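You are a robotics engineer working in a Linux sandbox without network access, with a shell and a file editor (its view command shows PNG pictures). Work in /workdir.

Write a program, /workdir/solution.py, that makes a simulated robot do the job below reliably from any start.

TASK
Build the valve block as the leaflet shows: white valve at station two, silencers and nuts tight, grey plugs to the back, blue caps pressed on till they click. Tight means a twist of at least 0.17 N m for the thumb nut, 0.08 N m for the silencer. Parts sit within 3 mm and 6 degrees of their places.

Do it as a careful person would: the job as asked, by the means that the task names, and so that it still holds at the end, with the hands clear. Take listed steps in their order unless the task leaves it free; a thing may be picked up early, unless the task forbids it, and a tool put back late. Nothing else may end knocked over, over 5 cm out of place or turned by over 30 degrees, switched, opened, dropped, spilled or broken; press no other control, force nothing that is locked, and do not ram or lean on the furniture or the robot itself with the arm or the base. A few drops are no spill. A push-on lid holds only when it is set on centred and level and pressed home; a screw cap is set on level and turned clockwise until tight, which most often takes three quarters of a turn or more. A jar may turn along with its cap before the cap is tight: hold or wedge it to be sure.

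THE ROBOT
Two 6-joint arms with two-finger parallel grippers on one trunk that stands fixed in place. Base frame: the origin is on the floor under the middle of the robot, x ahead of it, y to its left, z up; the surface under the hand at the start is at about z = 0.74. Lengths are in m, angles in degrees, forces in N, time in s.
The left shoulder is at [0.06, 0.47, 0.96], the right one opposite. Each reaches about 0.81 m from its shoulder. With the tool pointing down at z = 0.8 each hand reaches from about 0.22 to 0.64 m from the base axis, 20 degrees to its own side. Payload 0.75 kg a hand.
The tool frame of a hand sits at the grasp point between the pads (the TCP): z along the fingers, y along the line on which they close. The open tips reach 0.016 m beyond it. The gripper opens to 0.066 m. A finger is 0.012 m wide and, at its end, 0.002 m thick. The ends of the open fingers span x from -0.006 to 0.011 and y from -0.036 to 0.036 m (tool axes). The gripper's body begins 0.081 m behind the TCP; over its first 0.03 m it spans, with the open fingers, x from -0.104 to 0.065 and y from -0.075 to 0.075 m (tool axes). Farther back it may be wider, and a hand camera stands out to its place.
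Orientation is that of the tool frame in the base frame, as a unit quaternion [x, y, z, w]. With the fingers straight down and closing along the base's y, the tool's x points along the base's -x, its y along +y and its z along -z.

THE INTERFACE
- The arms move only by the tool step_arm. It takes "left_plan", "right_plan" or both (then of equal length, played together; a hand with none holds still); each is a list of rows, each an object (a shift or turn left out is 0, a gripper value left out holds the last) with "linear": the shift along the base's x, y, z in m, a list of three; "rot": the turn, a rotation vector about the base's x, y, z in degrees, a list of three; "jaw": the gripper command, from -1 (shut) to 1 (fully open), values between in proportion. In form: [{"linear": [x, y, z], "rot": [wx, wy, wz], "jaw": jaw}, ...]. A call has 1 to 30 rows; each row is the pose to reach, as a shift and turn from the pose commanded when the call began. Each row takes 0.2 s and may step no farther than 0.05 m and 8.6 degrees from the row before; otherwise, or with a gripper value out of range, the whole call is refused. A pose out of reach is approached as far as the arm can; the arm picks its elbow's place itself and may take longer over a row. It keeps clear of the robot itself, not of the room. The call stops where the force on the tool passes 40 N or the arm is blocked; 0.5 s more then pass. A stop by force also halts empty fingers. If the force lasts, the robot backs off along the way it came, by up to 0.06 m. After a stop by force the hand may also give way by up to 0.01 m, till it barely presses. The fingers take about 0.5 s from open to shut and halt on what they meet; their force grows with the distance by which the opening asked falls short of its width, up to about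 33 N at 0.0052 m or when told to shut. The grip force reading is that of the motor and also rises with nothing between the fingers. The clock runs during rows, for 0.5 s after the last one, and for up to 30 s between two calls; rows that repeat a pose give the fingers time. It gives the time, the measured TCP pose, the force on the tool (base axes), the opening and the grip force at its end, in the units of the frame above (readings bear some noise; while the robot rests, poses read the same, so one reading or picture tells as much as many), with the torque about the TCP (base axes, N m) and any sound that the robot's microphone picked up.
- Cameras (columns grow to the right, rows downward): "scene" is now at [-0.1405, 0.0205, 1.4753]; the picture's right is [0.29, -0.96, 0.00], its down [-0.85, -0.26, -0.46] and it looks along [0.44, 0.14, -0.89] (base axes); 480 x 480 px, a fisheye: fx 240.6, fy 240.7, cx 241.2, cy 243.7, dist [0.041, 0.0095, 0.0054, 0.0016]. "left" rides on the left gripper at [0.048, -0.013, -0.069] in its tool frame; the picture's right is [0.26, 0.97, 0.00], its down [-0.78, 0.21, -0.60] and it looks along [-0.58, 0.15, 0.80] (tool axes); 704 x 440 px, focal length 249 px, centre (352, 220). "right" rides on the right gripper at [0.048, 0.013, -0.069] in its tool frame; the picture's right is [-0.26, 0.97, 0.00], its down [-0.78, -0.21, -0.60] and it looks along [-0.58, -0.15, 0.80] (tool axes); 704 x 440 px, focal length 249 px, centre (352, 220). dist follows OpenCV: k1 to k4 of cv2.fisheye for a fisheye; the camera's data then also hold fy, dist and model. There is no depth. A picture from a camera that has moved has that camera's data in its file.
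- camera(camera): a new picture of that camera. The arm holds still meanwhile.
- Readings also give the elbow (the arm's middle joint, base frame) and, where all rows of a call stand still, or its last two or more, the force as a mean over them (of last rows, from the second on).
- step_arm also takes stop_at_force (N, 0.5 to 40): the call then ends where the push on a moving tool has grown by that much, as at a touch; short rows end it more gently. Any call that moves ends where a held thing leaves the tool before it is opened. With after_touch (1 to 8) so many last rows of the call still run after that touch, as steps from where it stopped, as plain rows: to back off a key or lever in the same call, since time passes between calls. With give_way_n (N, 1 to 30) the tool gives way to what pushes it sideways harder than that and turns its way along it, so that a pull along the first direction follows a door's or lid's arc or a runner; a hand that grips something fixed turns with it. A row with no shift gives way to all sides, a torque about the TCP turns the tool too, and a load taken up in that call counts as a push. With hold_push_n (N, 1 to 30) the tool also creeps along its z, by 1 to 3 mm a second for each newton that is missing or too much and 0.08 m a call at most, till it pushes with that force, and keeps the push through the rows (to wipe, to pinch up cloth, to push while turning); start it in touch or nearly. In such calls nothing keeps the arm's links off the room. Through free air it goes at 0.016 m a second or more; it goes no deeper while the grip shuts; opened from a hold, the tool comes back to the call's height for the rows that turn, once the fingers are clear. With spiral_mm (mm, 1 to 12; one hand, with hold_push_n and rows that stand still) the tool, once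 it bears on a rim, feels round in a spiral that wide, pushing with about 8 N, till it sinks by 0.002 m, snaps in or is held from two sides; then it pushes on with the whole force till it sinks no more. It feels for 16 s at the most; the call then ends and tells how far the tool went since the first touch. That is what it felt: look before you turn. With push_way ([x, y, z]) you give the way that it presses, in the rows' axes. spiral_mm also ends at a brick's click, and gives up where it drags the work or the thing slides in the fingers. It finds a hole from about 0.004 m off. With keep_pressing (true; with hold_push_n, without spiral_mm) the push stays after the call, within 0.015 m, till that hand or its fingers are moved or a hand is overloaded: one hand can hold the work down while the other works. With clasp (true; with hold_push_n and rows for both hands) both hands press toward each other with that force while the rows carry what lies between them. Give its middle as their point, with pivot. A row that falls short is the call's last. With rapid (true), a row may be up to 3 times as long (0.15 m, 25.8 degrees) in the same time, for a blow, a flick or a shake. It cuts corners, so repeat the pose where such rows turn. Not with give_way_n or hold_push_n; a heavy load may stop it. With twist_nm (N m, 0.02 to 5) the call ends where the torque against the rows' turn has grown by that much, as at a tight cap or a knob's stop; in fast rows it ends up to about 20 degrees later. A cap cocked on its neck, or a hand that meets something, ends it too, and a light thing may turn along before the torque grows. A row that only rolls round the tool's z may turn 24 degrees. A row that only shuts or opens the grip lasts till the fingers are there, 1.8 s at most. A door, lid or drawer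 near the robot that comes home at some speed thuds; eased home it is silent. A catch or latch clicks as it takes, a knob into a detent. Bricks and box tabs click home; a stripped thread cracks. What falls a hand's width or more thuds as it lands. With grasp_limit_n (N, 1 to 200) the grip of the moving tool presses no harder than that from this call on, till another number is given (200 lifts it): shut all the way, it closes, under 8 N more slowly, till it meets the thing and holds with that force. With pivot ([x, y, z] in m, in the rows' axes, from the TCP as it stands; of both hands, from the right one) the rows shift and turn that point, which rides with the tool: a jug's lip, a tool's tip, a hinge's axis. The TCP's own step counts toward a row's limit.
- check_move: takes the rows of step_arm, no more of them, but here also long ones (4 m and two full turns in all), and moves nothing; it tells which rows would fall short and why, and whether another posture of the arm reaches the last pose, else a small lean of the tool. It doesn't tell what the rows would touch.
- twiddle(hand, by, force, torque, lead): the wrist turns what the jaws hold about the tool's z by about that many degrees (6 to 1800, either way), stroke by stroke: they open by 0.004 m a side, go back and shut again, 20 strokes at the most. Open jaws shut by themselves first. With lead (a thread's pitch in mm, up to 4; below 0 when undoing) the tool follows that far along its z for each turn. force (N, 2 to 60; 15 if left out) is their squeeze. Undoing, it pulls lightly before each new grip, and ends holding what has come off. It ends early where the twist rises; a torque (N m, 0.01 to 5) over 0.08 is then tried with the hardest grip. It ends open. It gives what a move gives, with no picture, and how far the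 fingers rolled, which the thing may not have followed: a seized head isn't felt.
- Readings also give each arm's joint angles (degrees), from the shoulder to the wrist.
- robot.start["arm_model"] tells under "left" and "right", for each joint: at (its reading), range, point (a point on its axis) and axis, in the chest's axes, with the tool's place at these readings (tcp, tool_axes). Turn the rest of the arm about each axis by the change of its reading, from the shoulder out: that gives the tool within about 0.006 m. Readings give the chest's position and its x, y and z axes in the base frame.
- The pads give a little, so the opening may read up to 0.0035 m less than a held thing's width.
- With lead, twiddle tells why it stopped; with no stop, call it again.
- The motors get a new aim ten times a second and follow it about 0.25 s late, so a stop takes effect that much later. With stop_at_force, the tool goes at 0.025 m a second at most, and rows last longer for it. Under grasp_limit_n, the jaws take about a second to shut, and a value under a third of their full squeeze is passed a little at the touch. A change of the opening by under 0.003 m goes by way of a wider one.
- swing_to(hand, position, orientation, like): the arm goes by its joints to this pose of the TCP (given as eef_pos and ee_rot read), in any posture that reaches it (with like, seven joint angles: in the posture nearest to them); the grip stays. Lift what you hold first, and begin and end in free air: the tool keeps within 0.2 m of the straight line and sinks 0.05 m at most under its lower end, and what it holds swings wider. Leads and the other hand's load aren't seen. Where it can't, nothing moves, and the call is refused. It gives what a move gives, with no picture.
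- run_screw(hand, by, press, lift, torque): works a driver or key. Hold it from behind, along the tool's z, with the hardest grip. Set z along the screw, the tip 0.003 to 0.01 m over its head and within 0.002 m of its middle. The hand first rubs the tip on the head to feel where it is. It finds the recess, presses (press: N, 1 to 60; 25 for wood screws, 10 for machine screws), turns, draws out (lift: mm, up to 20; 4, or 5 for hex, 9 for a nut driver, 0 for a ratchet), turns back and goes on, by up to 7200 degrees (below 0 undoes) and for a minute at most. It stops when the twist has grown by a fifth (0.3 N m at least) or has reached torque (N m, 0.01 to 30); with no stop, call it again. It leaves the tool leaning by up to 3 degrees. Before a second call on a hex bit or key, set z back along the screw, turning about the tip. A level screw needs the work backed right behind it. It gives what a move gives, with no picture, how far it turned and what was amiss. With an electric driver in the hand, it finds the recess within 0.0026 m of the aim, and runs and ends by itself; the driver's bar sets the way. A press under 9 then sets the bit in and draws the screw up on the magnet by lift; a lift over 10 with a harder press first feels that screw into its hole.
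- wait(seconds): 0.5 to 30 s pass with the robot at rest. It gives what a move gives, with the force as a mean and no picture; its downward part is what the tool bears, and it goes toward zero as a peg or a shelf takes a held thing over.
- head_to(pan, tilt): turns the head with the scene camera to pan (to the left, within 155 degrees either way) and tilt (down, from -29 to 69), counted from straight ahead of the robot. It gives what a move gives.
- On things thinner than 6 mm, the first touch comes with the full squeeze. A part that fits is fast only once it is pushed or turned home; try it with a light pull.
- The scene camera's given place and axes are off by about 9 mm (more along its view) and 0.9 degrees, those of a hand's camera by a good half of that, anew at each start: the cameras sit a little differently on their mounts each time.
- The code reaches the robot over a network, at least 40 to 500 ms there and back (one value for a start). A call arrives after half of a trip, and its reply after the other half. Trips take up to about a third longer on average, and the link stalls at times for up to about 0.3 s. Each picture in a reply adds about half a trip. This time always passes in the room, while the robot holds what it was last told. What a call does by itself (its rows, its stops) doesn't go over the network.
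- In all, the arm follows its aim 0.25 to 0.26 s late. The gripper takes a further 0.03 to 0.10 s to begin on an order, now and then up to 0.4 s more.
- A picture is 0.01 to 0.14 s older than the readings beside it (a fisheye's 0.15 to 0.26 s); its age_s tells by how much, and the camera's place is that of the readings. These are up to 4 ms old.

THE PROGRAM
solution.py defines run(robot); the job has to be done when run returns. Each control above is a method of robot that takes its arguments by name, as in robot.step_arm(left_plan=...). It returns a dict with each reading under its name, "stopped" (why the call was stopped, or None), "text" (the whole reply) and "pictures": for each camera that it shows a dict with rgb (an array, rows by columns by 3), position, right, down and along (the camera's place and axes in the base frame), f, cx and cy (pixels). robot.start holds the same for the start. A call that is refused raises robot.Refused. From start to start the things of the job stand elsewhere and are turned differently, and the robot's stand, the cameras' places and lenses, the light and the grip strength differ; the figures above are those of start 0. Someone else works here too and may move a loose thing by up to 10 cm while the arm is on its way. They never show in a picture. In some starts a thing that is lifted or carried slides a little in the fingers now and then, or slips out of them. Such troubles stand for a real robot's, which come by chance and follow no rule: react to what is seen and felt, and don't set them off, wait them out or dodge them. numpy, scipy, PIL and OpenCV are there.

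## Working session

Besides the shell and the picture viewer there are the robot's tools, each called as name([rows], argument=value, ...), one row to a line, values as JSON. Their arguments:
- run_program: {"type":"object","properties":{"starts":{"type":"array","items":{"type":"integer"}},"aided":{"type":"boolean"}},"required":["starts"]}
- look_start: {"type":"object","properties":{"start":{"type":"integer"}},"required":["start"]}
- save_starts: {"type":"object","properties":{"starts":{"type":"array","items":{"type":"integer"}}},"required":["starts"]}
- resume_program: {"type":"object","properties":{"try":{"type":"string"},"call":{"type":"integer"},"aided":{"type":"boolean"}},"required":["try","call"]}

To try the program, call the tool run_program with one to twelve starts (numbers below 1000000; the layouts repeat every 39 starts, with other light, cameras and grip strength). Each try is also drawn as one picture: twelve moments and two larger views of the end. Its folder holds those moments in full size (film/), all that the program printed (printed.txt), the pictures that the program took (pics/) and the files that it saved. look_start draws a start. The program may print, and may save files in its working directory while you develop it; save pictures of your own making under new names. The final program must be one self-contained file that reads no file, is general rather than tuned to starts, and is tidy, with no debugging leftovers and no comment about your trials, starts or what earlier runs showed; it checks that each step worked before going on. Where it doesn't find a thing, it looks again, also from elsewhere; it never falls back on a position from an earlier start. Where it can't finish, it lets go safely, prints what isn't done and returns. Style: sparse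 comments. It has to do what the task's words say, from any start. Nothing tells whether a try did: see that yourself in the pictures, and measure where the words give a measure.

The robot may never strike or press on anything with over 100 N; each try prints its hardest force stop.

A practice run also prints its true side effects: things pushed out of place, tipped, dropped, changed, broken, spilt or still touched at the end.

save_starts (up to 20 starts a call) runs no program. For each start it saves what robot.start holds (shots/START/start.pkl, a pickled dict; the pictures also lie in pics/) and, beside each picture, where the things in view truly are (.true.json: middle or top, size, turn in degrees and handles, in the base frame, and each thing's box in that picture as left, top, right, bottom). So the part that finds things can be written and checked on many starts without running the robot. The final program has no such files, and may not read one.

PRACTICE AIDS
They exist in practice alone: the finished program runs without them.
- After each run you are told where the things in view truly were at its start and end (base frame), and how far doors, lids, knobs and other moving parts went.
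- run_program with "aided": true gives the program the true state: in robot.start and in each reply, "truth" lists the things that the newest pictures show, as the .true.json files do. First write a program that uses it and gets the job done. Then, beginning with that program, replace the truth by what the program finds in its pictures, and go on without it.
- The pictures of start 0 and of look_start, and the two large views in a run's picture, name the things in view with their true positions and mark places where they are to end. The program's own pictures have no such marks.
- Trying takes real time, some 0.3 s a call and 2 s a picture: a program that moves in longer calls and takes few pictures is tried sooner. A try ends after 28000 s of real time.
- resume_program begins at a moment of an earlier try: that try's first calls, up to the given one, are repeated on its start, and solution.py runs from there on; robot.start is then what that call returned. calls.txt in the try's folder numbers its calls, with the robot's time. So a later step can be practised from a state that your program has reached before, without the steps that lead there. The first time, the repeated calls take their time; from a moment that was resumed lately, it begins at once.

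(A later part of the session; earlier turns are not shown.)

```bash
cd /workdir; cat src/g_arm.py src/h_plan.py
```

```text
# ---------------------------------------------------------------- calibration

def gravity(hand, q):
    """The arm's own weight as a torque on each joint (N m)."""
    T, points, axes = chain(hand, q)
    centres = (points[1] + points[2]) / 2, (points[2] + points[3]) / 2, 0.55 * points[4] + 0.45 * T[:3, 3]
    levers = sum((c - points) * (np.arange(6) <= last)[:, None] for c, last in zip(centres, (1, 2, 4)))
    return 0.00785 * (levers[:, 0] * axes[:, 1] - levers[:, 1] * axes[:, 0])


class Belief:
    """A Kalman filter over both arms' errors and the manifold's place on the table."""
    # Joint offsets, sag, shift and tilt of the stand, shift and turn of the camera.
    ARM = [0.9, 0.5, 0.4, 2, 3.5, 2.5] + [0.05, 0.1, 0.15, 0.15] + [6, 6, 6, 0.3, 0.3] + [0.25] * 3 + [0.12] * 3

    def __init__(self):
        self.x, self.cov = np.zeros(45), spread(*self.ARM, *self.ARM, 0, 0, 0)

    def errors(self, hand, x=None):
        return (self.x if x is None else x)[21 * HANDS.index(hand):][:21]

    def tool(self, hand, q, load, x=None):
        e = self.errors(hand, x)
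        return pose(e[10:13], (*e[13:15], 0)) @ forward(hand, q + e[:6] + np.r_[0, e[6:10], 0] * load)

    def lens(self, hand, x=None):
        e = self.errors(hand, x)
        return pose(e[15:18], e[18:])

    def rough_joints(self, hand, T):
        e = self.errors(hand)
        return backward(hand, inv(pose(e[10:13], (*e[13:15], 0))) @ T) - e[:6]

    def joints(self, hand, T):
        q = self.rough_joints(hand, T)
        return q - np.r_[0, self.errors(hand)[6:10], 0] * gravity(hand, q)

    def manifold(self, x=None):
        x = self.x if x is None else x
        return pose((x[42], x[43], TABLE), (0, 0, x[44]))

    def put_manifold(self, T, shift, turn):
        self.x[42:] = T[0, 3], T[1, 3], yaw_of(T)
        self.doubt_manifold(shift, turn)

    def doubt_manifold(self, shift, turn):
        self.cov[42:, 42:] += spread(shift, shift, turn)

    def slopes(self, view, hand, x):
        here, A = inv(view(x)), np.zeros((6, 45))
        for k in np.r_[21 * HANDS.index(hand) + np.arange(21), 42:45]:
            A[:, k] = twist_of(here @ view(x + 0.01 * np.eye(45)[k])) / 0.01
        return A

    def update(self, view, hand, fit, floor):
        """view(x) is the manifold's pose in a picture for the state x; fit is where it was found."""
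        x, prior = self.x, view(self.x)
        A = self.slopes(view, hand, x)
        noise = np.linalg.inv(fit.information + 1e-6 * np.eye(6))
        pull = noise @ np.linalg.solve(A @ self.cov @ A.T + floor, twist_of(inv(prior) @ fit.T))
        for _ in range(4):
            gain = self.cov @ A.T @ np.linalg.inv(A @ self.cov @ A.T + floor + noise)
            x, last = self.x + gain @ (twist_of(inv(view(x)) @ fit.T) + pull + A @ (x - self.x)), x
            if abs(x - last).max() < 0.3:
                break
            A = self.slopes(view, hand, x)
        keep = np.eye(45) - gain @ A
        self.x, self.cov = x, keep @ self.cov @ keep.T + gain @ (floor + noise) @ gain.T


# ---------------------------------------------------------------- arms

JOINT_SIGNS = {"left": np.array([-1, 1, 1, -1, 1, -1]), "right": np.ones(6)}
SAG = np.array([0, 0.195, 0.09, 0.6, 0.6, 0])
FRICTION = np.array([0.13, 0.75, 0.45, 0.15, 0.28, 0.25])
# Each joint comes to a low pose from the same side, so that its friction always acts alike.
RUN_IN = np.array([0.6, 2.0, 1.4, -1.2, -3.0, 1.5])
OPEN = 66.0
PAD = np.array([3.1, 0, 14.0])


def rows_between(hand, a, b, shift=45.0):
    """How many rows it takes to go straight from one set of joint angles to another."""
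    n = 1
    while True:
        Ts = [forward(hand, q) for q in np.linspace(a, b, n + 1)]
        worst = max(max(norm(t[:3]) / shift, norm(t[3:]) / 8.2) for t in (twist_of(inv(s) @ T) for s, T in zip(Ts, Ts[1:])))
        if worst <= 1:
            return n
        n = int(np.ceil(n * worst))


def play(plans, **options):
    """Runs rows of joint aims, a list for each arm. Returns why they were stopped, or None."""
    for first in range(0, len(next(iter(plans.values()))), 30):
        parts = {arm: aims[first:first + 30] for arm, aims in plans.items()}
        reply = next(iter(plans)).robot.step_arm(**{arm.hand + "_plan": arm.rows(aims) for arm, aims in parts.items()}, **options)
        for arm, aims in parts.items():
            arm.note(reply)
            arm.aim = arm.resting_aim() if reply["stopped"] else arm.aims_for([arm.q])[0] if arm.fell_short else aims[-1]
        if reply["stopped"]:
            return reply["stopped"]
    return None


class Arm:
    def __init__(self, robot, hand, belief):
        self.robot, self.hand, self.belief = robot, hand, belief
        self.snapped = False
        self.note(robot.start)
        self.aim, self.way = self.q, np.zeros(6)
        self.held, self.grip, self.source = None, None, None
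        data = robot.start["pictures"][hand]
        side = 1 if hand == "left" else -1
        self.given_mount = camera_pose({"position": (0.048, -0.0128 * side, -0.0694), "right": (0.2567 * side, 0.9665, 0),
                                        "down": (-0.7747, 0.2058 * side, -0.5978), "along": (-0.5778, 0.1535 * side, 0.8016)})
        self.mount = find_mount(data["rgb"], self.given_mount, self.width)

    def fused(self, q, T, turn_weight):
        weights = np.r_[1, 1, 1, [turn_weight] * 3]
        here = forward(self.hand, q)
        J = weights[:, None] * self.slopes(q)
        miss = weights * np.r_[(T - here)[:3, 3], turn_of(T @ inv(here))]
        return q + np.linalg.solve(J.T @ J + 4 * np.eye(6), J.T @ miss)

    def note(self, reply):
        read = {key[len(self.hand) + 1:]: np.array(value) for key, value in reply.items() if key.startswith(self.hand)}
        q = read["joint angles"][[0, 1, 3, 4, 5, 6]] * JOINT_SIGNS[self.hand]
        self.q = self.fused(q, pose(1000 * read["eef_pos"]), 0)
        self.width = 1000 * float(read["gripper_width"])
        self.snapped = "pop" not in reply["text"] and (self.snapped or "snap" in reply["text"])
        self.fell_short = f"{self.hand} hand out of reach" in reply["text"]
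        self.force, self.torque = read["contact_force"], read["ft_torque"]

    def slopes(self, q, point=(0, 0, 0)):
        """Shift (mm) and turn (degrees) of a point of the tool for a degree of each joint."""
        T, points, axes = chain(self.hand, q)
        return np.c_[np.radians(np.cross(axes, apply(T, point) - points)), axes].T

    def tool(self, q=None):
        q = self.q if q is None else q
        return self.belief.tool(self.hand, q, gravity(self.hand, q))

    def joints(self, T):
        return self.belief.joints(self.hand, T)

    def strain(self, T):
        return strain(self.belief.rough_joints(self.hand, T))

    def rows(self, aims):
        start = forward(self.hand, self.aim)
        return [{"linear": ((T - start)[:3, 3] / 1000).tolist(), "rot": turn_of(T @ inv(start)).tolist()}
                for T in (forward(self.hand, q) for q in aims)]

    def resting_aim(self):
        return self.q - SAG * gravity(self.hand, self.q)

    def command(self, aims, shift=45.0, **options):
        rows = [self.aim]
        for aim in aims:
            rows += list(np.linspace(rows[-1], aim, rows_between(self.hand, rows[-1], aim, shift) + 1)[1:])
        return play({self: rows[1:]}, **options)

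    def aims_for(self, path):
        """What to command so that the joints follow the path despite their sag and friction."""
        aims, last = [], self.q
        for q in path:
            load = gravity(self.hand, q)
            self.way, last = np.clip(self.way + (q - last) / 0.15, -1, 1), q
            aims.append(q - SAG * load + self.way * (FRICTION + [0, 0.058 * load[1], 0, 0, 0, 0]))
        return aims

    def move(self, path, **options):
        return self.command(self.aims_for(path), **options)

    def run_in(self, T, path=(), **options):
        """Goes along the path and on to T, and reckons the command, which drifts, from where it ends."""
        stopped = self.move([*path, *(self.joints(T) - k * RUN_IN for k in (1, 1, 0.5, 0.15, 0, 0))], **options)
        if not stopped:
            self.aim = self.aims_for([self.q])[0]
        return stopped

    def ease(self, push=0.0):
        """Aims the arm so that it stays where it is and bears down with so many newtons."""
        self.way = np.zeros(6)
        torques = -push * np.degrees(self.slopes(self.q, PAD)[2]) / 1000
        return self.command([self.resting_aim() + SAG * torques] * 2)

    def raised(self, q, height):
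        """The joint angles with the tool at least that high, drawn in where the reach ends."""
        T = self.tool(q)
        if T[2, 3] >= height:
            return q
        T[2, 3] = height
        inward = pose(unit((SHOULDER[self.hand] - apply(T, (0, 0, -HAND))) * [1, 1, 0]))
        while (up := self.joints(T))[2] < min(JOINT_LOW[2], q[2] - 2):
            T = inward @ T
        return np.r_[up[:5], q[5] + wrap(up[5] - q[5])]

    def lift(self, by):
        heights = self.tool()[2, 3] + np.r_[np.arange(4, by, 12), by, by]
        return self.move([self.raised(self.q, z) for z in heights])

    def roll(self, to, step=23.0, **options):
        angles = np.linspace(self.aim[5], to, 2 + int(abs(to - self.aim[5]) / step))[1:]
        return play({self: [np.r_[self.aim[:5], a] for a in angles]}, **options)

    def jaws(self, width):
        row = {"jaw": float(np.clip(2 * width / OPEN - 1, -1, 1))}
        reply = self.robot.step_arm(**{self.hand + "_plan": [row]})
        self.note(reply)
        if reply["stopped"]:
            self.aim = self.resting_aim()

    def miss(self, T, point):
        here = self.tool()
        return np.r_[apply(T, point) - apply(here, point), turn_of(T @ inv(here))]

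    def edge_to(self, T, point, **options):
        """A small step toward T in which no joint but the last turns back against its friction."""
        weights = np.array([1, 1, 0.5, 0.5, 0.5, 1])
        A = np.vstack([weights[:, None] * self.slopes(self.q, point) * np.sign(RUN_IN), 0.1 * np.eye(6)])
        miss = self.miss(T, point)
        wanted = miss - np.clip(0.5 * miss, -0.5, 0.5)
        step = lsq_linear(A, np.r_[weights * wanted, np.zeros(6)], ([0, 0, 0, 0, 0, -np.inf], np.inf), method="bvls").x
        return self.command([self.aim + np.sign(RUN_IN) * step] * 2, **options)

    def home_in(self, T, point, tolerance, drop=14):
        """Comes down till a point of the tool is just over its place in T, anew if it strays."""
        miss = self.miss(T, point)
        for attempt in range(5):
            if attempt or norm(miss[:2]) > 3 or norm(miss[3:]) > 1.5 or abs(drop + 1 + miss[2]) > 7:
                rise = [self.raised(self.q, z) for z in np.arange(self.tool()[2, 3] + 6, T[2, 3] + drop, 8)]
                if self.run_in(tr(z=drop) @ T, rise):
                    raise Trouble("the hand met something")
            for _ in range(12):
                miss, borne = self.miss(T, point), self.force[2] > 14
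                if -miss[2] < 4 + 5 * (self.fell_short or borne) and norm(miss[:2]) < tolerance * (1 + attempt / 3):
                    return
                if -miss[2] < 1 + 8 * self.fell_short or borne:
                    break
                if self.edge_to(tr(z=max(2, -0.6 * miss[2] - 1)) @ T, point):
                    raise Trouble("the hand met something")

    def sink(self, T, point, beyond=2, guided=0):
        """Goes down toward T in short steps till something bears the tool; more firmly where it is guided."""
        lag, height = 0, -self.miss(T, point)[2]
        while lag < (12 if 3 < height < guided else 4) and height > -beyond:
            step, before = np.clip(height + 1, 3, 6), height
            if height < guided:
                T = pose(self.miss(T, point)[:3] * [-0.5, -0.5, 0]) @ T
            self.edge_to(tr(z=height - step - 0.5) @ T, point)
            height = -self.miss(T, point)[2]
            lag = max(0, lag + step - (before - height) - 0.5)

    def look(self):
        data = self.robot.camera(camera=self.hand)["pictures"][self.hand]
        self.q = self.fused(self.q, camera_pose(data) @ inv(self.given_mount), 3)
        picture = Picture(data["rgb"], self.camera(), self, self.q)
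        picture.cover(fingers(round(self.width)), self.tool())
        return picture

    def camera(self, q=None):
        return self.tool(q) @ self.mount @ self.belief.lens(self.hand)


# ---------------------------------------------------------------- planning

Grip = collections.namedtuple("Grip", "T width cost")
Move = collections.namedtuple("Move", "thing arm grip place seat")
HANDLING = 14.0
TRUNK = lattice((60, 165), (-890, 890), [885])


@functools.lru_cache(None)
def hand_points(width):
    """Points on the fingers, and sparser ones on the camera and the gripper's body."""
    tips = [(x, side * (width / 2 + y), 16 - d) for side in (-1, 1) for d in range(0, 57, 4)
            for x in np.linspace(-1.7 - 0.364 * d, 8 + 0.21 * d, 4 + d // 8) for y in np.linspace(0.1 * d, 2.4 + 0.433 * d, 2 + d // 20)]
    body = [(x, side * (width / 2 + y), -50) for side in (-1, 1) for x in range(-30, 27, 8) for y in (6, 13, 20, 28)]
    body += list(itertools.product((40, 50, 60), range(-25, 26, 10), [-60]))
    body += list(itertools.product(range(-30, 31, 10), range(-75, 76, 10), [-81]))
    body += list(itertools.product(range(-104, -30, 10), range(-25, 26, 10), [-81]))
    body += list(itertools.product([-104], (-25, 25), [-125])) + list(itertools.product((-40, 40), (-40, 40), (-150, -200)))
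    return np.array(tips), np.array(body, float)


def over_table(T, width, depth=0):
    """The tool's pose, raised if its fingers would be more than depth under the table's top."""
    return tr(z=max(0, TABLE - depth - apply(T, hand_points(round(width))[0])[:, 2].min())) @ T


class Relief:
    """A height map of what stands on the table, widened by several margins."""
    CELL, CORNER, MARGINS = 2.0, np.array([60.0, -900.0]), (2, 4, 6, 10, 14)

    def __init__(self, things, solids=()):
        heights = np.full((900, 520), TABLE, np.float32)
        solids = [TRUNK, *solids, *(apply(thing.T, corners) for thing in things for corners in thing.shape.corners)]
        for P in sorted(solids, key=lambda P: P[:, 2].max()):
            cells = (16 * (P[:, :2] - self.CORNER) / self.CELL).astype(np.int32)
            cv2.fillConvexPoly(heights, cv2.convexHull(cells), P[:, 2].max(), shift=4)
        self.maps = [cv2.dilate(heights, cv2.getStructuringElement(cv2.MORPH_ELLIPSE, (m + 1, m + 1))) for m in self.MARGINS]

    def cells(self, points):
        cells = np.clip((points[..., :2] - self.CORNER) / self.CELL + 0.5, 0, (519, 899)).astype(int)
        return cells[..., 1], cells[..., 0]

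    def over(self, points, level):
        """How far the lowest of the points is over the relief."""
        return (points[..., 2] - self.maps[level][self.cells(points)]).min(-1)

    def room(self, points):
        """How far each point is from the nearest thing, seen from above."""
        return self.CELL * cv2.distanceTransform(np.uint8(self.maps[0] == TABLE), cv2.DIST_L2, 5)[self.cells(points)]

    def crowding(self, tools, width):
        """For each tool pose, a cost that grows as the hand's room shrinks."""
        tips, body = (apply(tools, P) for P in hand_points(round(width)))
        costs = np.full(len(tools), np.inf)
        for level, cost in ((2, 0), (1, 3), (0, 12)):
            left = np.flatnonzero(costs > cost)
            costs[left[(self.over(tips[left], level) > -2.5) & (self.over(body[left], level + 2) > 3 + 4 * level)]] = cost
        return costs


def block_before(kind, manifold):
    """The solids of the parts that are mounted before the last one of that kind."""
    last = max(n for n, step in enumerate(STEPS) if step[0] == kind)
    return [apply(manifold @ seat, corners) for earlier, seat in STEPS[:last] for corners in SHAPES[earlier].corners]


def viewpoint(arm, relief, target, distance, turn=0, lean=0):
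    """A tool pose, as near to the asked one as the arm allows, whose camera shows the target."""
    toward = target - SHOULDER[arm.hand]
    yaw = np.degrees(np.arctan2(toward[1], toward[0]))
    options = lattice(turn * np.array([1, 0.7, 0.4, 0]), range(0, 55, 6), distance + np.array([0, 30, 60, 100, 150]))
    tools = np.array([rz(yaw + a) @ DOWN @ ry(-b) for a, b, _ in options])
    tools[:, :3, 3] = [target - apply(T @ arm.mount, d * unit([0, -0.3, 1])) for T, d in zip(tools, options[:, 2])]
    costs = arm.strain(tools) + relief.crowding(tr(z=-30) @ tools, OPEN) + norm((options - [turn, lean, distance]) / [8, 5, 15], axis=1)
    return tools[costs.argmin()] if costs.min() < np.inf else None


def pinches(frame, yaws, width, cost, pad=PAD):
    return [Grip(frame @ rz(yaw) @ DOWN @ ry(lean) @ tr(*-pad), width, cost) for yaw in yaws for lean in np.arange(-180, 180, 7.5)]


@functools.lru_cache(None)
def grips_for(kind):
    turns, pad = np.arange(0, 360, 180 if KINDS[kind].period else 30), PAD * [kind not in TWISTS, 1, 1]
    return [grip for frame, width, cost in PINCHES[kind] for grip in pinches(frame, turns, width, cost, pad)]


def rough_grips(kind):
    """Grips that will do for fetching a part nearer, though not for fitting it."""
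    stem = pinches(tr(0, STEM_Y, 50), range(0, 360, 20), 9, 0) if "valve" in kind else []
    skews = [(0, -8), (0, 8)] + [(yaw, 0) for yaw in (-24, -12, 12, 24) if KINDS[kind].period]
    return stem + [grip for frame, width, _ in PINCHES[kind][:2] for yaw, roll in skews
                   for grip in pinches(frame @ rx(roll), (yaw, yaw + 180), width + abs(yaw) / 8, abs(yaw + 2 * roll))]


def grip_costs(arms, grips, T, relief=None, play=0, lean=58):
    """For each arm and grip, the cost of holding a part at T and of opening the jaws by play there."""
    tools, widths, costs = (np.array(column) for column in zip(*grips))
    tools = T @ tools
    leans = np.degrees(np.arccos(np.clip(-tools[:, 2, 2], -1, 1)))
    table = np.full((len(arms), len(grips)), np.inf)
    for width in np.unique(widths):
        k = np.flatnonzero((widths == width) & (leans < lean) & (abs(tools[:, 2, 1]) < 0.2))
        table[:, k] = [np.maximum(arm.strain(tools[k]), arm.strain(tr(z=40) @ tools[k])) for arm in arms]
        k = k[np.isfinite(table[:, k]).any(0)]
        table[:, k] += costs[k] + (leans[k] / 10) ** 2 + (relief.crowding(tools[k], min(OPEN, width + play)) if relief else 0)
    return table


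def seat_costs(arms, kind, manifold, seat, relief=None):
    """The poses in which a part fills its seat, and the costs of the grips in each."""
    seats = [seat @ rz(a) for a in range(0, 360, KINDS[kind].period or 30)]
    return seats, np.array([grip_costs(arms, grips_for(kind), tr(z=3) @ manifold @ T, relief, 6, 1 if kind in TWISTS else 40) for T in seats])
```

```bash
cd /workdir; cat src/i_bench.py
```

```text
# ---------------------------------------------------------------- the bench

PARK = {"left": tr(300, 620, 1000) @ DOWN, "right": tr(300, -620, 1000) @ DOWN}
FIT_FLOOR = spread(0.25, 0.25, 0.25, 0.08, 0.08, 0.08)
# Only a view of both its ends tells the bar's place along its length and its distance.
BAR_PLAY = spread(0.05, 1, 0.05, 1, 3, 1.5)
# Views on an arm's own side of the manifold: x, y from the manifold, distance, turn and lean.
MANIFOLD_VIEWS = [(0, 280, 0, 0), (90, 230, -60, 0), (100, 210, 70, 0), (30, 230, 0, 35)]
TABLE_VIEWS = [(x, y, 280, 0, 0) for x, y in ((300, 60), (300, 330), (470, 300), (610, 360), (660, 130))]


class Bench:
    """What is known of the things on the table, and how the arms move among them and look at them."""

    def __init__(self, robot):
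        self.robot, self.belief = robot, Belief()
        self.arms = [Arm(robot, hand, self.belief) for hand in HANDS]
        self.manifold = Thing("manifold", np.eye(4))
        self.things, self.table_points, self.last_loss = [self.manifold], None, None

    def others(self, *without):
        return [t for t in self.things if t not in without]

    def loose(self, kind=None):
        return [t for t in self.things if t.seat is None and t.kind in PINCHES and kind in (None, t.kind)]

    def mounted(self):
        return [t for t in self.things if t.seat is not None]

    def place_assembly(self):
        self.manifold.T = self.belief.manifold()
        for thing in self.mounted():
            thing.T = self.manifold.T @ thing.seat

    def assembly(self):
        shape = Shape().join(self.manifold.shape, np.eye(4))
        for thing in self.mounted():
            shape.join(thing.shape, thing.seat)
        return shape

    def route(self, arm, goal):
        """Joint angles that lead over everything on the table to the goal."""
        relief = Relief(self.others(arm.held))
        points = np.vstack(hand_points(round(arm.width)))
        if arm.held:
            points = np.vstack([points, apply(arm.grip, arm.held.shape.edges[:, :3])])
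        line = np.linspace(arm.q, goal, 2 * rows_between(arm.hand, arm.q, goal, 30) + 1)
        tools = [arm.tool(q) for q in line]
        height = max(T[2, 3] - relief.over(apply(T, points), 4) for T in tools) + 25
        path = [arm.raised(q, height) for q in line[::2]]
        up = [arm.raised(arm.q, z) for z in np.arange(tools[0][2, 3] + 12, height - 8, 25)]
        down = [arm.raised(goal, z) for z in np.arange(tools[-1][2, 3], height - 8, 25)]
        return up + path[:len(up) > 0] + path + path[-1:] * (len(down) > 0) + down[::-1]

    def travel(self, arm, T):
        for other in self.arms:
            if other is not arm:
                self.park(other)
        if arm.run_in(T, self.route(arm, arm.joints(T) - RUN_IN)):
            raise Trouble("the arm was stopped on its way")

    def park(self, arm):
        if norm((arm.tool() - PARK[arm.hand])[:3, 3]) > 70 and arm.move(self.route(arm, arm.joints(PARK[arm.hand]))):
            raise Trouble("the arm was stopped on its way")

    def view(self, target, distance=260, turn=0, lean=0, arm=None):
        """Takes a picture of a point, with the nearer arm unless one is given."""
        arm = arm or min(self.arms, key=lambda a: norm(target - SHOULDER[a.hand]))
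        T = viewpoint(arm, Relief(self.others(arm.held)), target, distance, turn, lean)
        if T is not None:
            self.travel(arm, T)
            if not arm.held and arm.width < OPEN - 3:
                arm.jaws(OPEN)
        return arm.look()

    def tour(self, views, arms=None):
        for arm in arms or self.arms:
            side = 1 if arm.hand == "left" else -1
            for x, y, distance, turn, lean in views:
                yield self.view(np.array([x, self.manifold.T[1, 3] + side * y, TABLE + 15]), distance, side * turn, lean, arm)

    def see_manifold(self, picture, reach=4):
        """Finds the manifold in a picture and learns from it. Returns whether it was found."""
        belief, arm, q, assumed = self.belief, picture.arm, picture.q, picture.camera
        shape, others = self.assembly(), [t for t in self.things if t is arm.held and t.seat is None]
        load = gravity(arm.hand, q)

        def view(x):
            return assumed @ inv(belief.tool(arm.hand, q, load, x) @ arm.mount @ belief.lens(arm.hand, x)) @ belief.manifold(x)

        A, T = belief.slopes(view, arm.hand, belief.x), view(belief.x)
        cov = A @ belief.cov @ A.T + FIT_FLOOR
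        fit = picture.fit(shape, T, cov, (4, 3, 2, 2), others)
        wide = cov + spread(reach, reach, 0, 0, 0, reach / 2)
        shift, turns = np.sqrt(max(wide[0, 0], wide[1, 1])), min(15, round(np.sqrt(wide[5, 5]) / 1.5))
        radii = (10, 8, 6, 4, 3, 2, 2, 2) if shift > 8 else (6, 4, 3, 2, 2, 2)
        starts = picture.search(shape, T, 2.7 * shift, 3, 3 * np.arange(-turns, turns + 1), others)
        moved = max((picture.fit(shape, T, wide, radii, others, start) for start in starts + [T]), key=lambda f: f.quality)
        if max(fit.quality, moved.quality) < (0.48 if shift > 8 else 0.4) or moved.seen < 30 + 3 * reach:
            return False
        if moved.quality > fit.quality + 0.04:
            belief.doubt_manifold(reach, reach / 2)
            fit = moved
        belief.update(view, arm.hand, fit, FIT_FLOOR)
        self.place_assembly()
        picture.camera = arm.camera(q)
        return True

    def follow(self, picture):
        """Finds the manifold again after work that may have nudged it."""
        self.belief.doubt_manifold(0.7, 0.3)
        return self.see_manifold(picture)

    def find_manifold(self, arm=None):
        for turn in (0, 50, -50):
            picture = self.view(self.manifold.T[:3, 3], 280, turn, arm=arm)
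            if self.see_manifold(picture) or self.see_manifold(picture, 40):
                return
        raise Trouble("the manifold wasn't found")

    def face_manifold(self, pictures):
        """Tells the manifold's front from its back by where the dark ports show."""
        ports, brighter = np.c_[PORTS, [DECK] * 2], 0
        for picture in pictures:
            here, there = (picture.pixels(apply(self.manifold.T @ rz(a), ports)) for a in (0, 180))
            both = picture.free(here) & picture.free(there[::-1])
            brighter += (sample(picture.image, here) - sample(picture.image, there[::-1]))[both].sum()
        if brighter > 0:
            self.belief.put_manifold(self.manifold.T @ rz(180), 0, 0)
            self.place_assembly()

    def overview(self):
        """Parks both arms and finds the manifold and the leaflet with the scene camera."""
        lines = {arm: (arm.q, arm.joints(PARK[arm.hand])) for arm in self.arms}
        rows = max(rows_between(arm.hand, *line) for arm, line in lines.items()) + 1
        play({arm: list(np.linspace(*line, rows + 1)[1:]) for arm, line in lines.items()})
        for pan, tilt in ((0, 50), (20, 60), (-20, 40)):
            self.robot.head_to(pan=pan, tilt=tilt)
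            (T, score), leaflet = find_in_scene(self.robot.camera(camera="scene")["pictures"]["scene"])
            if score > 0.7:
                self.belief.put_manifold(T, 14, 2)
                self.place_assembly()
                return Thing("leaflet", *leaflet)
        raise Trouble("the manifold wasn't found")

    def calibrate(self, pictures, earlier):
        """Learns an arm's errors from its pictures, in one order after another till they all agree."""
        belief, results = self.belief, []
        x, cov = belief.x, belief.cov
        for first in range(len(pictures)):
            belief.x, belief.cov, used = x.copy(), cov.copy(), list(earlier)
            for picture in pictures[first:] + pictures[:first]:
                used.append(picture.renewed())
                if self.see_manifold(picture):
                    self.face_manifold([p.renewed() for p in used])
            qualities = [p.renewed().fit(self.manifold.shape, belief.manifold(), FIT_FLOOR, (2, 2)).quality for p in pictures]
            results.append((np.mean(qualities), belief.x, belief.cov))
            if min(qualities) > 0.66:
                break
        quality, belief.x, belief.cov = max(results, key=lambda result: result[0])
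        self.place_assembly()
        return quality

    def survey(self):
        leaflet = self.overview()
        self.things.append(leaflet)
        behind, pictures = inv(self.manifold.T) @ leaflet.T, []
        for arm in self.arms:
            views = list(self.tour([(self.manifold.T[0, 3], *view) for view in MANIFOLD_VIEWS], [arm]))
            self.calibrate(views, pictures)
            for picture in self.tour(TABLE_VIEWS, [arm]):
                self.see_manifold(picture)
                views.append(picture)
            pictures += views
        pictures = [picture.renewed() for picture in pictures]
        leaflet.T = place_leaflet(pictures, self.manifold.T @ rz(180 * (yaw_of(self.manifold.T) > 0)) @ behind)
        for kind in KINDS:
            found = [thing for picture in pictures for thing in sightings(picture, kind, self.things)]
            self.gather(found, 0.4 if kind in PINCHES else 0.25)
        self.find_missing()
        hull = ConvexHull([t.middle()[:2] for t in self.things]).equations
        grid = lattice(range(270, 700, 10), range(-500, 501, 10), [TABLE])
        self.table_points = grid[(grid[:, :2] @ hull[:, :2].T + hull[:, 2] < 10).all(1)]

    def lacking(self, kind):
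        return COUNTS[kind] - sum(t.kind == kind for t in self.things)

    def gather(self, found, least):
        """Takes the best sightings for the things that aren't known yet."""
        for thing in sorted(found, key=SCORE, reverse=True):
            apart = all(norm(thing.middle() - t.middle()) > 16 for t in self.things if t.kind not in ("rest", "holder"))
            if self.lacking(thing.kind) and apart and thing.score > least:
                self.things.append(thing)

    def forget(self, thing):
        self.things.remove(thing)
        self.last_loss = np.r_[thing.middle()[:2], TABLE]

    def find_missing(self):
        """Looks for lost parts, first where the last one went missing and then all over the table."""
        loss, found = self.last_loss, []
        near = () if loss is None else ((240, 0), (240, 80), (240, -80), (340, 0))
        wide = [(x + dx, y + dy, 240, turn, 0) for dx, dy, turn in ((70, -70, -30), (0, 130, 30), (100, 50, 0)) for x, y, *_ in TABLE_VIEWS]
        pictures = itertools.chain((self.view(loss, *how) for how in near), self.tour(wide))
        for n in range(len(near) + 2 * len(wide)):
            missing = [kind for kind in KINDS if kind in PINCHES and self.lacking(kind)]
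            picture = next(pictures) if missing else None
            for kind in missing:
                found += sightings(picture, kind, self.things)
                found += strays(picture, kind, self.things, loss) if n < len(near) else []
            self.gather(found, max(0.4, 0.7 - 0.1 * n))
        self.last_loss = None

    def hover(self, thing):
        """How far a thing is thought to be over the table or the holder that must be bearing it."""
        height = apply(thing.T, thing.shape.points)[:, 2].min() - TABLE
        holders = [apply(t.T, t.shape.points) for t in self.things if t.kind == "holder"]
        if thing.kind == "silencer" and tilt_of(thing.T) < 20 and any(gap(P, thing.middle()) < 0 for P in holders):
            return height - 7
        return height * (height < 6)

    def locate(self, picture, thing):
        """Finds a loose thing anew from close by. Returns whether it lies as it was thought to."""
        others, middle = self.others(thing), thing.middle()
        ray = (middle - picture.camera[:3, 3]) / (middle[2] - picture.camera[2, 3])
        yaws = (-6, -3, 0, 3, 6) if KINDS[thing.kind].period or tilt_of(thing.T) > 45 else [0]
        heights = np.array([-1, 0, 1]) * min(5, thing.shape.radius / 12) - self.hover(thing)
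        starts = [picture.search(thing.shape, pose(z * ray) @ thing.T, 12, 1.5, yaws, others, 1) for z in heights]
        best = best_match(picture, thing.kind, sum(starts, [thing.T]), spread(3, 3, 1.5, 1, 1, 5), others, (5, 4, 3, 2, 2, 2), 0.55)
        nearby = [t for t in sightings(picture, thing.kind, others) if norm(t.middle() - middle) < 40 and t.score > best.score + 0.06]
        best = max([best] + nearby, key=SCORE)
        if best.score < 0.28:
            self.forget(thing)
            raise Trouble(f"the {thing.kind} isn't where it was")
        change = inv(thing.T) @ best.T
        if not KINDS[thing.kind].period and tilt_of(change) < 45:
            change = change @ rz(-yaw_of(change))
        thing.T = thing.T @ change
        return abs(self.hover(thing)) < 5.5 and norm(thing.middle() - middle) < 16 and norm(turn_of(change)) < 12

    def see_held(self, picture):
        """Measures how the held part sits in the fingers."""
        arm = picture.arm
        thing, pads = arm.held, arm.tool() @ tr(*PAD)
        T = arm.tool() @ arm.grip
        cov = about(inv(T) @ pads, BAR_PLAY if thing.kind == "bar" else spread(2, 0.7, 2, 1.5, 4, 1.5))
        slides = [pads @ pose((x, 0, z), (0, a, 0)) @ inv(pads) @ T for x, z, a in lattice((0, -4, 4), (0, -4, 4), (0, -10, 10))]
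        fits = [picture.fit(thing.shape, T, cov, (6, 4, 3, 2, 2, 2), start=start) for start in slides]
        fit = max(fits, key=lambda f: f.quality + 0.08 * (f is fits[0]))
        if fit.quality < 0.3:
            raise Trouble(f"the {thing.kind} doesn't sit right in the fingers")
        thing.T = fit.T
        arm.grip = inv(arm.tool()) @ fit.T

    def off_seat(self, picture, thing):
        """A mounted part's pose as seen from its seat, or None if it doesn't show there."""
        others = self.others(thing)
        starts = [thing.T @ tr(z=z) @ rz(a) for z, a in ((0, 0), (4, 0), (8, 0), (0, 10), (0, -10))]
        fits = [picture.fit(thing.shape, T, spread(1, 1, 1.5, 1.5, 1.5, 4), (4, 3, 2, 2), others) for T in starts]
        fit = max(fits, key=lambda f: f.quality + 0.08 * (f is fits[0]))
        if fit.quality < 0.3:
            return None
        off = inv(thing.T) @ fit.T
        return off if KINDS[thing.kind].period else off @ rz(-yaw_of(off))
```

```bash
cd /workdir; cat src/j_job.py src/k_run.py
```

```text
# ---------------------------------------------------------------- the job

PROBES = ((0, 0), (0, 0), (0, 0), (1.5, 0), (-1.5, 0), (0, 1.2), (0, -1.2))
BAR_PROBES = ((0, 0), (0, 0), (1.6, 0), (-1.6, 0), (3.2, 0), (-3.2, 0))


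class Job(Bench):
    site = None

    def steps_left(self):
        return STEPS[len(self.mounted()):]

    def places(self, kind, rests, relief):
        """Poses in which a part could be set down on free parts of the table."""
        points, spots = self.table_points, []
        room = relief.room(points) - min(SHAPES[kind].radius, 30)
        left, right = (np.maximum(520, norm(points - SHOULDER[hand], axis=1)) for hand in HANDS)
        both = np.maximum(left, right)
        for far, count, least, apart, worth in ((both, 5, 16, 70, 4), (both, 9, 4, 40, 2), (left, 11, 16, 70, 4), (right, 13, 16, 70, 4)):
            for k in np.argsort(far - worth * np.minimum(room, 45)):
                if len(spots) < count and room[k] > least and all(norm(points[k] - spot) > apart for spot in spots):
                    spots.append(points[k])
        poses = [tr(*spot) @ rz(a) @ rest for spot in spots for a in range(0, 360, 30) for rest in rests]
        return [T for T in poses if relief.over(apply(T, SHAPES[kind].edges[:, :3]) * [1, 1, 0], 4) == -TABLE]

    def next_move(self, things, seat, lane=(), spare_grips=()):
        """The first move on the cheapest way to bring one of the things to the seat, or out of the lane."""
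        kind, arms = things[0].kind, self.arms
        grips, relief, later = [*grips_for(kind), *spare_grips], Relief(self.things), Relief(self.things, lane)
        picks = np.array([grip_costs(arms, grips, t.T, Relief(self.others(t)), 12) for t in things])
        seats, ends = seat_costs(arms, kind, self.manifold.T, seat, relief)
        ends = np.pad(ends, ((0, 0), (0, 0), (0, len(spare_grips))), constant_values=np.inf)
        goals = [(None, T) for T in seats]
        if lane or (picks.min(0) + ends.min(0)).min() > HANDLING and picks.min() < np.inf:
            rests = KINDS[kind].rests if max(tilt_of(t.T) for t in things) > 45 else KINDS[kind].rests[:1]
            places = self.places(kind, rests, later)
            puts = np.array([grip_costs(arms, grips, tr(z=11 * (kind == "seal")) @ T, relief, 12) for T in places]).reshape(-1, 2, len(grips))
            again = np.array([grip_costs(arms, grips, tr(x=6) @ T, later, 16) for T in places]).reshape(puts.shape)
            onward = direct = np.minimum(ends.min(0), 100) if lane else ends.min(0)
            for _ in range(3):
                through = puts + HANDLING + (again + onward).min((1, 2), keepdims=True)
                onward = np.minimum(direct, through.min(0, initial=np.inf))
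            ends = np.vstack([ends + (np.inf if lane else 0), through])
            goals += [(T, None) for T in places]
        costs = picks[:, None] + ends
        thing, goal, arm, grip = np.unravel_index(costs.argmin(), costs.shape)
        return Move(things[thing], arms[arm], grips[grip], *goals[goal]) if costs.min() < np.inf else None

    def move_aside(self, thing, lane, site):
        seat = min((seat for kind, seat in STEPS if kind == thing.kind), key=lambda s: norm((site @ s - thing.T)[:2, 3]))
        return self.next_move([thing], inv(self.manifold.T) @ site @ seat, lane + block_before(thing.kind, site))

    def early_move(self):
        """A move that takes away a part which the growing block would shut in."""
        fixed, site = self.others(*self.loose()), self.manifold.T
        for thing in self.loose():
            now, later = (grip_costs(self.arms, grips_for(thing.kind), thing.T, Relief(fixed, block), 12).min()
                          for block in ([], block_before(thing.kind, site) + block_before(thing.kind, tr(8) @ site)))
            if later > now + 100 and (move := self.move_aside(thing, [self.lane(site)], site)):
                return move
        return None

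    def clearing_move(self, things, seat):
        """A move that takes away a part without which the seat could be filled."""
        for other in sorted(self.loose(), key=lambda t: norm(t.middle() - things[0].middle()))[1:]:
            self.things.remove(other)
            helps = self.next_move([t for t in things if t is not other], seat)
            self.things.append(other)
            lane = [t.middle() + lattice((-45, 45), (-45, 45), [0]) for t in (other, *things)]
            if helps and (move := self.move_aside(other, lane, self.manifold.T)):
                return move
        return None

    def pick(self, arm, thing, grip):
        """Returns False, with the hand empty, if the thing turns out to lie otherwise."""
        relief, T = Relief(self.others(thing)), thing.T @ grip.T
        views = np.array([tr(z=up) @ T @ tr(z=-back) for up, back in ((10, 50), (30, 50), (60, 50), (50, 20), (40, 0))])
        if thing.kind == "bar":
            views = np.vstack([pose(108 * unit(T[:3, 0] * [1, 1, 0]) - 36 * T[:3, 0]) @ views, views])
        self.travel(arm, views[np.argmin(np.isinf(arm.strain(views) + relief.crowding(tr(z=-10) @ views, OPEN)))])
        arm.jaws(OPEN)
        if not self.locate(arm.look(), thing):
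            return False
        openings = [min(OPEN, grip.width + play) for play in (24, 18, 12)]
        arm.jaws(min(openings, key=lambda width: relief.crowding((thing.T @ grip.T)[None], width)[0]))
        for _ in range(3):
            arm.home_in(tr(z=-2) @ over_table(thing.T @ grip.T, grip.width, 1.5), PAD, 1.3)
            cov = BAR_PLAY if thing.kind == "bar" else doubt(thing.shape, thing.T, spread(2, 2, 1, 1, 1, 1))
            fit = arm.look().fit(thing.shape, thing.T, cov, (8, 6, 4, 3, 2, 2), self.others(thing))
            if fit.quality < 0.33:
                arm.lift(40)
                return False
            thing.T = fit.T
            if norm(arm.miss(thing.T @ grip.T, PAD)[:3] / (1, 1, 1.5 + 2 * arm.fell_short)) < 2.2:
                break
        if arm.force[2] > 10:
            arm.ease()
        arm.jaws(0)
        if abs(arm.width + 1 - grip.width) > 3.5:
            arm.jaws(openings[-1])
            arm.lift(40)
            return False
        pads = tr(*PAD)
        off = twist_of(inv(arm.tool() @ pads) @ thing.T @ grip.T @ pads) * [1, 0, 1, 0.5, 1, 0]
        arm.held, arm.grip, arm.source = thing, pads @ pose(off[:3], off[3:]) @ inv(grip.T @ pads), thing.T
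        return True

    def let_go(self, arm, play):
        arm.ease()
        arm.jaws(arm.width + play)
        arm.held = None
        arm.lift(55)

    def put(self, arm, place):
        def lowest():
            return over_table(place @ inv(arm.grip), arm.width)

        thing, middle = arm.held, apply(place, arm.held.shape.middle)
        self.travel(arm, tr(z=22) @ lowest())
        with contextlib.suppress(Trouble):
            self.see_held(arm.look())
        point = apply(arm.grip, thing.shape.middle)
        arm.home_in(tr(z=6) @ lowest(), point, 4)
        arm.sink(pose(arm.miss(lowest(), point)[:3] * [-1, -1, 0]) @ lowest(), point, 8)
        miss = arm.miss(lowest(), point)
        if -miss[2] > 12:
            self.table_points = self.table_points[norm((self.table_points - middle)[:, :2], axis=1) > 30]
            raise Trouble(f"the {thing.kind} doesn't come down on the table")
        thing.T = pose(miss[:3] * [-1, -1, 0]) @ yawed(middle, -miss[5]) @ place
        self.let_go(arm, 13)

    def set_down(self, arm):
        relief, grip = Relief(self.others(arm.held)), Grip(inv(arm.grip), arm.width, 0)
        places = self.places(arm.held.kind, KINDS[arm.held.kind].rests, relief)
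        costs = [grip_costs([arm], [grip], T, relief, 12)[0, 0] + tilt_of(T) for T in places]
        back = 0 if arm.held.kind in ("seal", "bar") else 1e3
        self.put(arm, [arm.source, *places][np.argmin([back, *costs])])

    def aim_at_seat(self, arm, seat):
        """Looks at the held part and the manifold. Returns the tool's pose with the part on its seat."""
        picture = arm.look()
        self.see_held(picture)
        if not self.follow(picture):
            raise Trouble("the manifold isn't where it was")
        T = self.manifold.T @ seat
        if not KINDS[arm.held.kind].period:
            T = T @ rz(yaw_of(inv(T) @ arm.tool() @ arm.grip))
        return T @ inv(arm.grip)

    def depth_error(self, arm, seat):
        """A part that has missed rests at a known height, which tells how far its distance was misjudged."""
        foot, eye = (arm.tool() @ arm.grip)[:3, 3], arm.camera()[:3, 3]
        off = foot[2] - (TABLE + seat[2, 3] + ENTRIES[arm.held.kind][0] - 0.5)
        return (foot - eye) / (foot - eye)[2] * off * (1.5 < abs(off) < 5)

    def insert(self, arm, seat):
        """Brings the held part onto its pins, stud or port."""
        kind = arm.held.kind
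        lead_in, on = ENTRIES[kind]
        goal, error = self.manifold.T @ seat @ inv(arm.grip), 0
        for attempt, probe in enumerate(BAR_PROBES if kind == "bar" else PROBES):
            if kind in TWISTS:
                goal = goal @ rz(-160 - arm.joints(goal)[5])
            self.travel(arm, tr(z=lead_in + 16) @ goal)
            goal = self.aim_at_seat(arm, seat)
            if kind in TWISTS and (norm(arm.grip[:2, 3]) > 4 or tilt_of(DOWN @ arm.grip) > 7):
                raise Trouble(f"the {kind} sits askew in the fingers")
            aim = pose((goal[:3, :2] @ probe + error) * [1, 1, 0]) @ goal
            arm.home_in(tr(z=lead_in) @ aim, arm.grip[:3, 3], 0.9)
            arm.sink(aim, arm.grip[:3, 3], guided=(lead_in - 5) * (kind not in TWISTS))
            miss = arm.miss(self.aim_at_seat(arm, seat), arm.grip[:3, 3])
            if -miss[2] < on and norm(miss[:2]) < 2 + arm.held.shape.radius / 20 and self.make_fast(arm):
                return
            error = self.depth_error(arm, seat) * (attempt % 2 == 1 and kind != "bar")
            arm.lift(lead_in + 10)
            if kind == "nut" and attempt and -miss[2] < 2 and norm(miss[:2]) < 2:
                arm.grip = arm.grip @ tr(z=14) @ rx(180)
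                raise Trouble("the nut is upside down")
        raise Trouble(f"the {kind} doesn't go on")

    def make_fast(self, arm):
        """Presses a cap till it clicks, or starts a thread and tries it with a light pull."""
        if arm.held.kind == "cap":
            for push in (20, 26, 32):
                if arm.snapped:
                    break
                arm.ease(push)
            return arm.snapped
        if arm.held.kind in TWISTS:
            arm.ease(6)
            arm.roll(165, twist_nm=0.08)
            for _ in range(2):
                height = arm.tool()[2, 3]
                arm.lift(6)
                if arm.tool()[2, 3] < height + 3:
                    return True
            return False
        return True

    def take_hold(self, arm, thing, height, roll):
        """Grips a part on its thread anew, with the wrist rolled to that angle. Returns whether it holds."""
        width, point = PINCHES[thing.kind][0][1], PAD * [0.4, 1, 1]

        def aim():
            T = thing.T @ tr(z=height) @ DOWN @ tr(*-point)
            return T @ yawed(point, roll - arm.joints(T)[5])

        arm.ease()
        arm.jaws(width + 6)
        if arm.miss(aim(), point)[2] > 4:
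            arm.lift(20)
        arm.roll(roll)
        self.follow(arm.look())
        miss = arm.miss(aim(), point)
        if norm(miss[:3] / (1, 1, 2.5)) > 1.3 or norm(miss[3:5]) > 1.5:
            arm.home_in(tr(z=-2.5) @ aim(), point, 0.8, thing.shape.points[:, 2].max() + 7 - height)
            arm.ease()
        arm.jaws(0)
        return abs(arm.width + 1.7 - width) < 2.7

    def tighten(self, arm, thing):
        """Runs a started thread down and turns it on in short steps. Returns whether it came tight."""
        height, twist = TWISTS[thing.kind]
        across = wrap(arm.joints(self.manifold.T @ pose(thing.seat[:3, 3]) @ DOWN)[5], 180)
        for _ in range(4):
            for _ in range(8):
                if self.take_hold(arm, thing, PINCHES[thing.kind][0][0][2, 3], -163) and arm.roll(165, twist_nm=0.07):
                    break
            twists = []
            for _ in range(4):
                if self.take_hold(arm, thing, height, across - 14):
                    for _ in range(7):
                        arm.roll(arm.aim[5] + 4)
                        twists.append(arm.torque[2])
                        if sum(t >= twist for t in twists[-3:]) > 1:
                            return True
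                    if np.mean(twists[-4:]) < 0.09:
                        break
        return False

    def sits_well(self, picture, thing):
        off = self.off_seat(picture, thing)
        return off is not None and norm(off[:3, 3]) < 2.7 and norm(turn_of(off)) < 4.5

    def secure(self, arm, seat):
        """Tightens the part on the seat if it has a thread, lets go of it and checks it."""
        thing, arm.held = arm.held, None
        thing.seat, done = seat, False
        self.place_assembly()
        try:
            tight = thing.kind in TWISTS and self.tighten(arm, thing)
            self.let_go(arm, 8)
            arm.jaws(OPEN)
            views = itertools.chain([arm.look()], (self.view(thing.middle(), 170, turn, arm=arm) for turn in (0, 60, -60)))
            done = any(self.follow(picture) and self.sits_well(picture, thing) or tight for picture in views)
        finally:
            thing.seat = seat if done else None
        if not done:
            raise Trouble(f"the {thing.kind} doesn't sit right")
        if thing.kind in TWISTS and not tight:
            print(f"Not sure that the {thing.kind} at {seat[0, 3]:.0f} mm is tight.")

    def carry_out(self, move):
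        if move is None:
            raise Trouble("there is no way to handle a part")
        thing, arm, grip, place, seat = move
        if not self.pick(arm, thing, grip):
            return
        arm.snapped = False
        started = seat is not None and thing.kind in TWISTS and norm((thing.T - self.manifold.T @ seat)[:3, 3]) < 9
        if not (started and self.make_fast(arm)):
            if arm.lift(40) or arm.width < 5:
                raise Trouble(f"the {thing.kind} wasn't lifted")
            if seat is None:
                self.put(arm, place)
                return
            self.insert(arm, seat)
        self.secure(arm, seat)

    def advance(self):
        """Makes one move toward filling the next seat."""
        kind, seat = self.steps_left()[0]
        if not self.loose(kind):
            self.find_missing()
        deck = apply(self.manifold.T, self.manifold.shape.points)
        things = [t for t in self.loose(kind) if gap(deck, t.middle()) < 0] or self.loose(kind)
        if not things:
            raise Trouble(f"a {kind} wasn't found")
        move = (self.early_move() or self.next_move(things, seat) or self.clearing_move(things, seat)
                or self.next_move(things, seat, spare_grips=rough_grips(kind)))
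        if move is None:
            self.forget(things[0])
        self.carry_out(move)

    def lane(self, T):
        """The corners of the strip of table that the manifold sweeps on its way to T."""
        corners = lattice((-175, 175), (-75, 75), (0, 10))
        return np.vstack([apply(self.manifold.T, corners * [0.9, 0.6, 1]), apply(T, corners)])

    def in_lane(self, T, margin=0):
        planes = ConvexHull(self.lane(T)[:, :2]).equations
        return [t for t in self.others(self.manifold, *self.mounted())
                if (apply(t.T, t.shape.edges[:, :3])[:, :2] @ planes[:, :2].T + planes[:, 2] < margin).all(1).any()]

    def best_site(self):
        """A better place for the manifold, if it is worth the work and its posts are still free."""
        picks = {kind: [grip_costs(self.arms, grips_for(kind), t.T) for t in sorted(self.loose(kind), key=lambda t: t.T[1, 3])]
                 for kind in PINCHES}

        def work(T):
            way = norm((T - self.manifold.T)[:2, 3])
            if way and any(t.kind not in PINCHES for t in self.in_lane(T, -5)):
                return np.inf
            total = (way > 0) * (25 + way / 4 + HANDLING * len(self.in_lane(T)) + max(0, 440 - T[0, 3]))
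            for kind in PINCHES:
                seats = sorted((seat for k, seat in self.steps_left() if k == kind), key=lambda seat: (T @ seat)[1, 3])
                for pick, seat in zip(picks[kind], seats):
                    ends = seat_costs(self.arms, kind, tr(18 if way else 8) @ T, seat)[1].min(0)
                    total += min((pick + ends).min() - min(pick.min(), 1e3), ends.min() + (100 if kind == "seal" else 20), 1e3)
            return total

        here = self.manifold.T
        square = np.clip(wrap(-90 - yaw_of(here), 180), -15, 15)
        sites = [tr(-pull, side * pull) @ here @ rz(square * min(1, pull / 60)) for pull, side in lattice(range(30, 200, 20), (-0.3, 0, 0.3))]
        best = min([here] + sites * len(self.loose("bar")), key=work)
        return None if best is here else best

    def drag(self, stud, by):
        """Draws one end of the manifold along by its post."""
        grips, T = pinches(tr(*stud, 52), range(0, 360, 15), 16, 0), self.manifold.T
        post = [c for c in self.manifold.shape.corners if norm(c[:, :2].mean(0) - stud) < 1]
        relief = Relief(self.others(self.manifold), [apply(T, c) for c in self.manifold.shape.corners if not any(c is p for p in post)])
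        along = abs(np.array([(T @ grip.T)[:3, 1] for grip in grips]) @ unit(by))
        costs = grip_costs(self.arms, grips, T, relief, 18) + grip_costs(self.arms, grips, pose(by) @ T) / 3 + 60 * (1 - along)
        if costs.min() == np.inf:
            raise Trouble("the manifold is out of reach")
        k, n = np.unravel_index(costs.argmin(), costs.shape)
        arm, grip = self.arms[k], grips[n]
        self.travel(arm, tr(z=55) @ T @ grip.T)
        arm.jaws(40)
        if not self.see_manifold(arm.look()):
            raise Trouble("the manifold isn't where it was")
        arm.home_in(tr(z=-2) @ self.manifold.T @ grip.T, PAD, 2)
        arm.jaws(0)
        arm.ease()
        start = arm.tool()
        arm.move([arm.joints(pose(s * (by + 14 * unit(by))) @ start) for s in np.r_[np.linspace(0.1, 1, 10), 1]])
        arm.ease()
        moved = self.manifold.T[:3, :3].T @ -arm.miss(start, PAD)[:3]
        arm.jaws(34)
        arm.lift(60)
        self.belief.put_manifold(self.manifold.T @ tr(moved[0], 0.63 * moved[1]) @ rz(0.23 * moved[1] * np.sign(stud[0])), 8, 3)
        self.place_assembly()
        self.find_manifold(arm)

    def bring_manifold(self):
        """Clears the way or makes one pull toward the site."""
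        ways = [apply(inv(self.manifold.T) @ self.site, (*stud, 0)) - (*stud, 0) for stud in STUDS]
        stud, (x, y, _) = max(zip(STUDS, ways), key=lambda pair: abs(pair[1][1]))
        if abs(y) < 12:
            self.site = self.best_site()
        elif in_way := [t for t in self.in_lane(self.site) if t.kind in PINCHES]:
            moves = (self.move_aside(thing, [self.lane(self.site)], self.site) for thing in in_way)
            self.carry_out(next(filter(None, moves), None))
        else:
            y = np.clip(y * (0.8 if min(abs(way[1]) for way in ways) > 20 else 1), -65, 65)
            self.drag(stud, self.manifold.T[:3, :2] @ (np.clip(x, -0.5 * abs(y), 0.5 * abs(y)), y))

    def recover(self):
        """Empties the hands and takes stock again."""
        for arm in self.arms:
            if arm.held and arm.width < 5:
                arm.held.T = arm.tool() @ arm.grip
                self.forget(arm.held)
                arm.held = None
            if arm.held:
                self.find_manifold(arm)
                self.set_down(arm)
            elif arm.width < 30:
                arm.jaws(arm.width + 8)
        self.find_manifold()
        if self.last_loss is not None:
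            self.find_missing()
        self.site = self.best_site()

    def fill_seat(self):
        """Works on the next seat, through some troubles, till it is filled."""
        left, upset, troubles = len(self.steps_left()), False, 0
        for _ in range(45):
            try:
                if upset:
                    self.recover()
                upset = False
                if self.site is None:
                    self.advance()
                else:
                    self.bring_manifold()
                if len(self.steps_left()) < left:
                    return
            except (Trouble, self.robot.Refused) as trouble:
                print(f"Trouble: {trouble}.")
                upset, troubles = True, troubles + 1
                if troubles > 8:
                    break
        raise Trouble("too many attempts have failed")

    def doubtful(self):
        """The mounted parts that no view of the finished block shows in their places."""
        left = self.mounted()
        for arm, turn in itertools.product(self.arms, (0, 70, -70)):
            if left:
                picture = self.view(np.mean([t.middle() for t in left], axis=0), 190, turn, 15, arm)
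                left = [t for t in left if not self.sits_well(picture, t)] if self.follow(picture) else left
        return left

    def build(self):
        self.survey()
        self.site = self.best_site()
        while self.steps_left():
            self.fill_seat()
        for thing in self.doubtful():
            print(f"Not sure that the {thing.kind} at {thing.seat[0, 3]:.0f} mm sits right.")

    def finish(self):
        """Empties the hands and takes them clear."""
        for arm in self.arms:
            with contextlib.suppress(Trouble, self.robot.Refused):
                if arm.held and arm.width > 5:
                    self.set_down(arm)
            with contextlib.suppress(Trouble, self.robot.Refused):
                if not arm.held:
                    arm.jaws(max(30, arm.width))
                self.park(arm)


def run(robot):
    job = Job(robot)
    try:
        job.build()
    except (Trouble, robot.Refused) as trouble:
        left = ", ".join(kind for kind, _ in job.steps_left()) or "the last check"
        print(f"Stopped: {trouble}. Not done: {left}.")
    job.finish()
```

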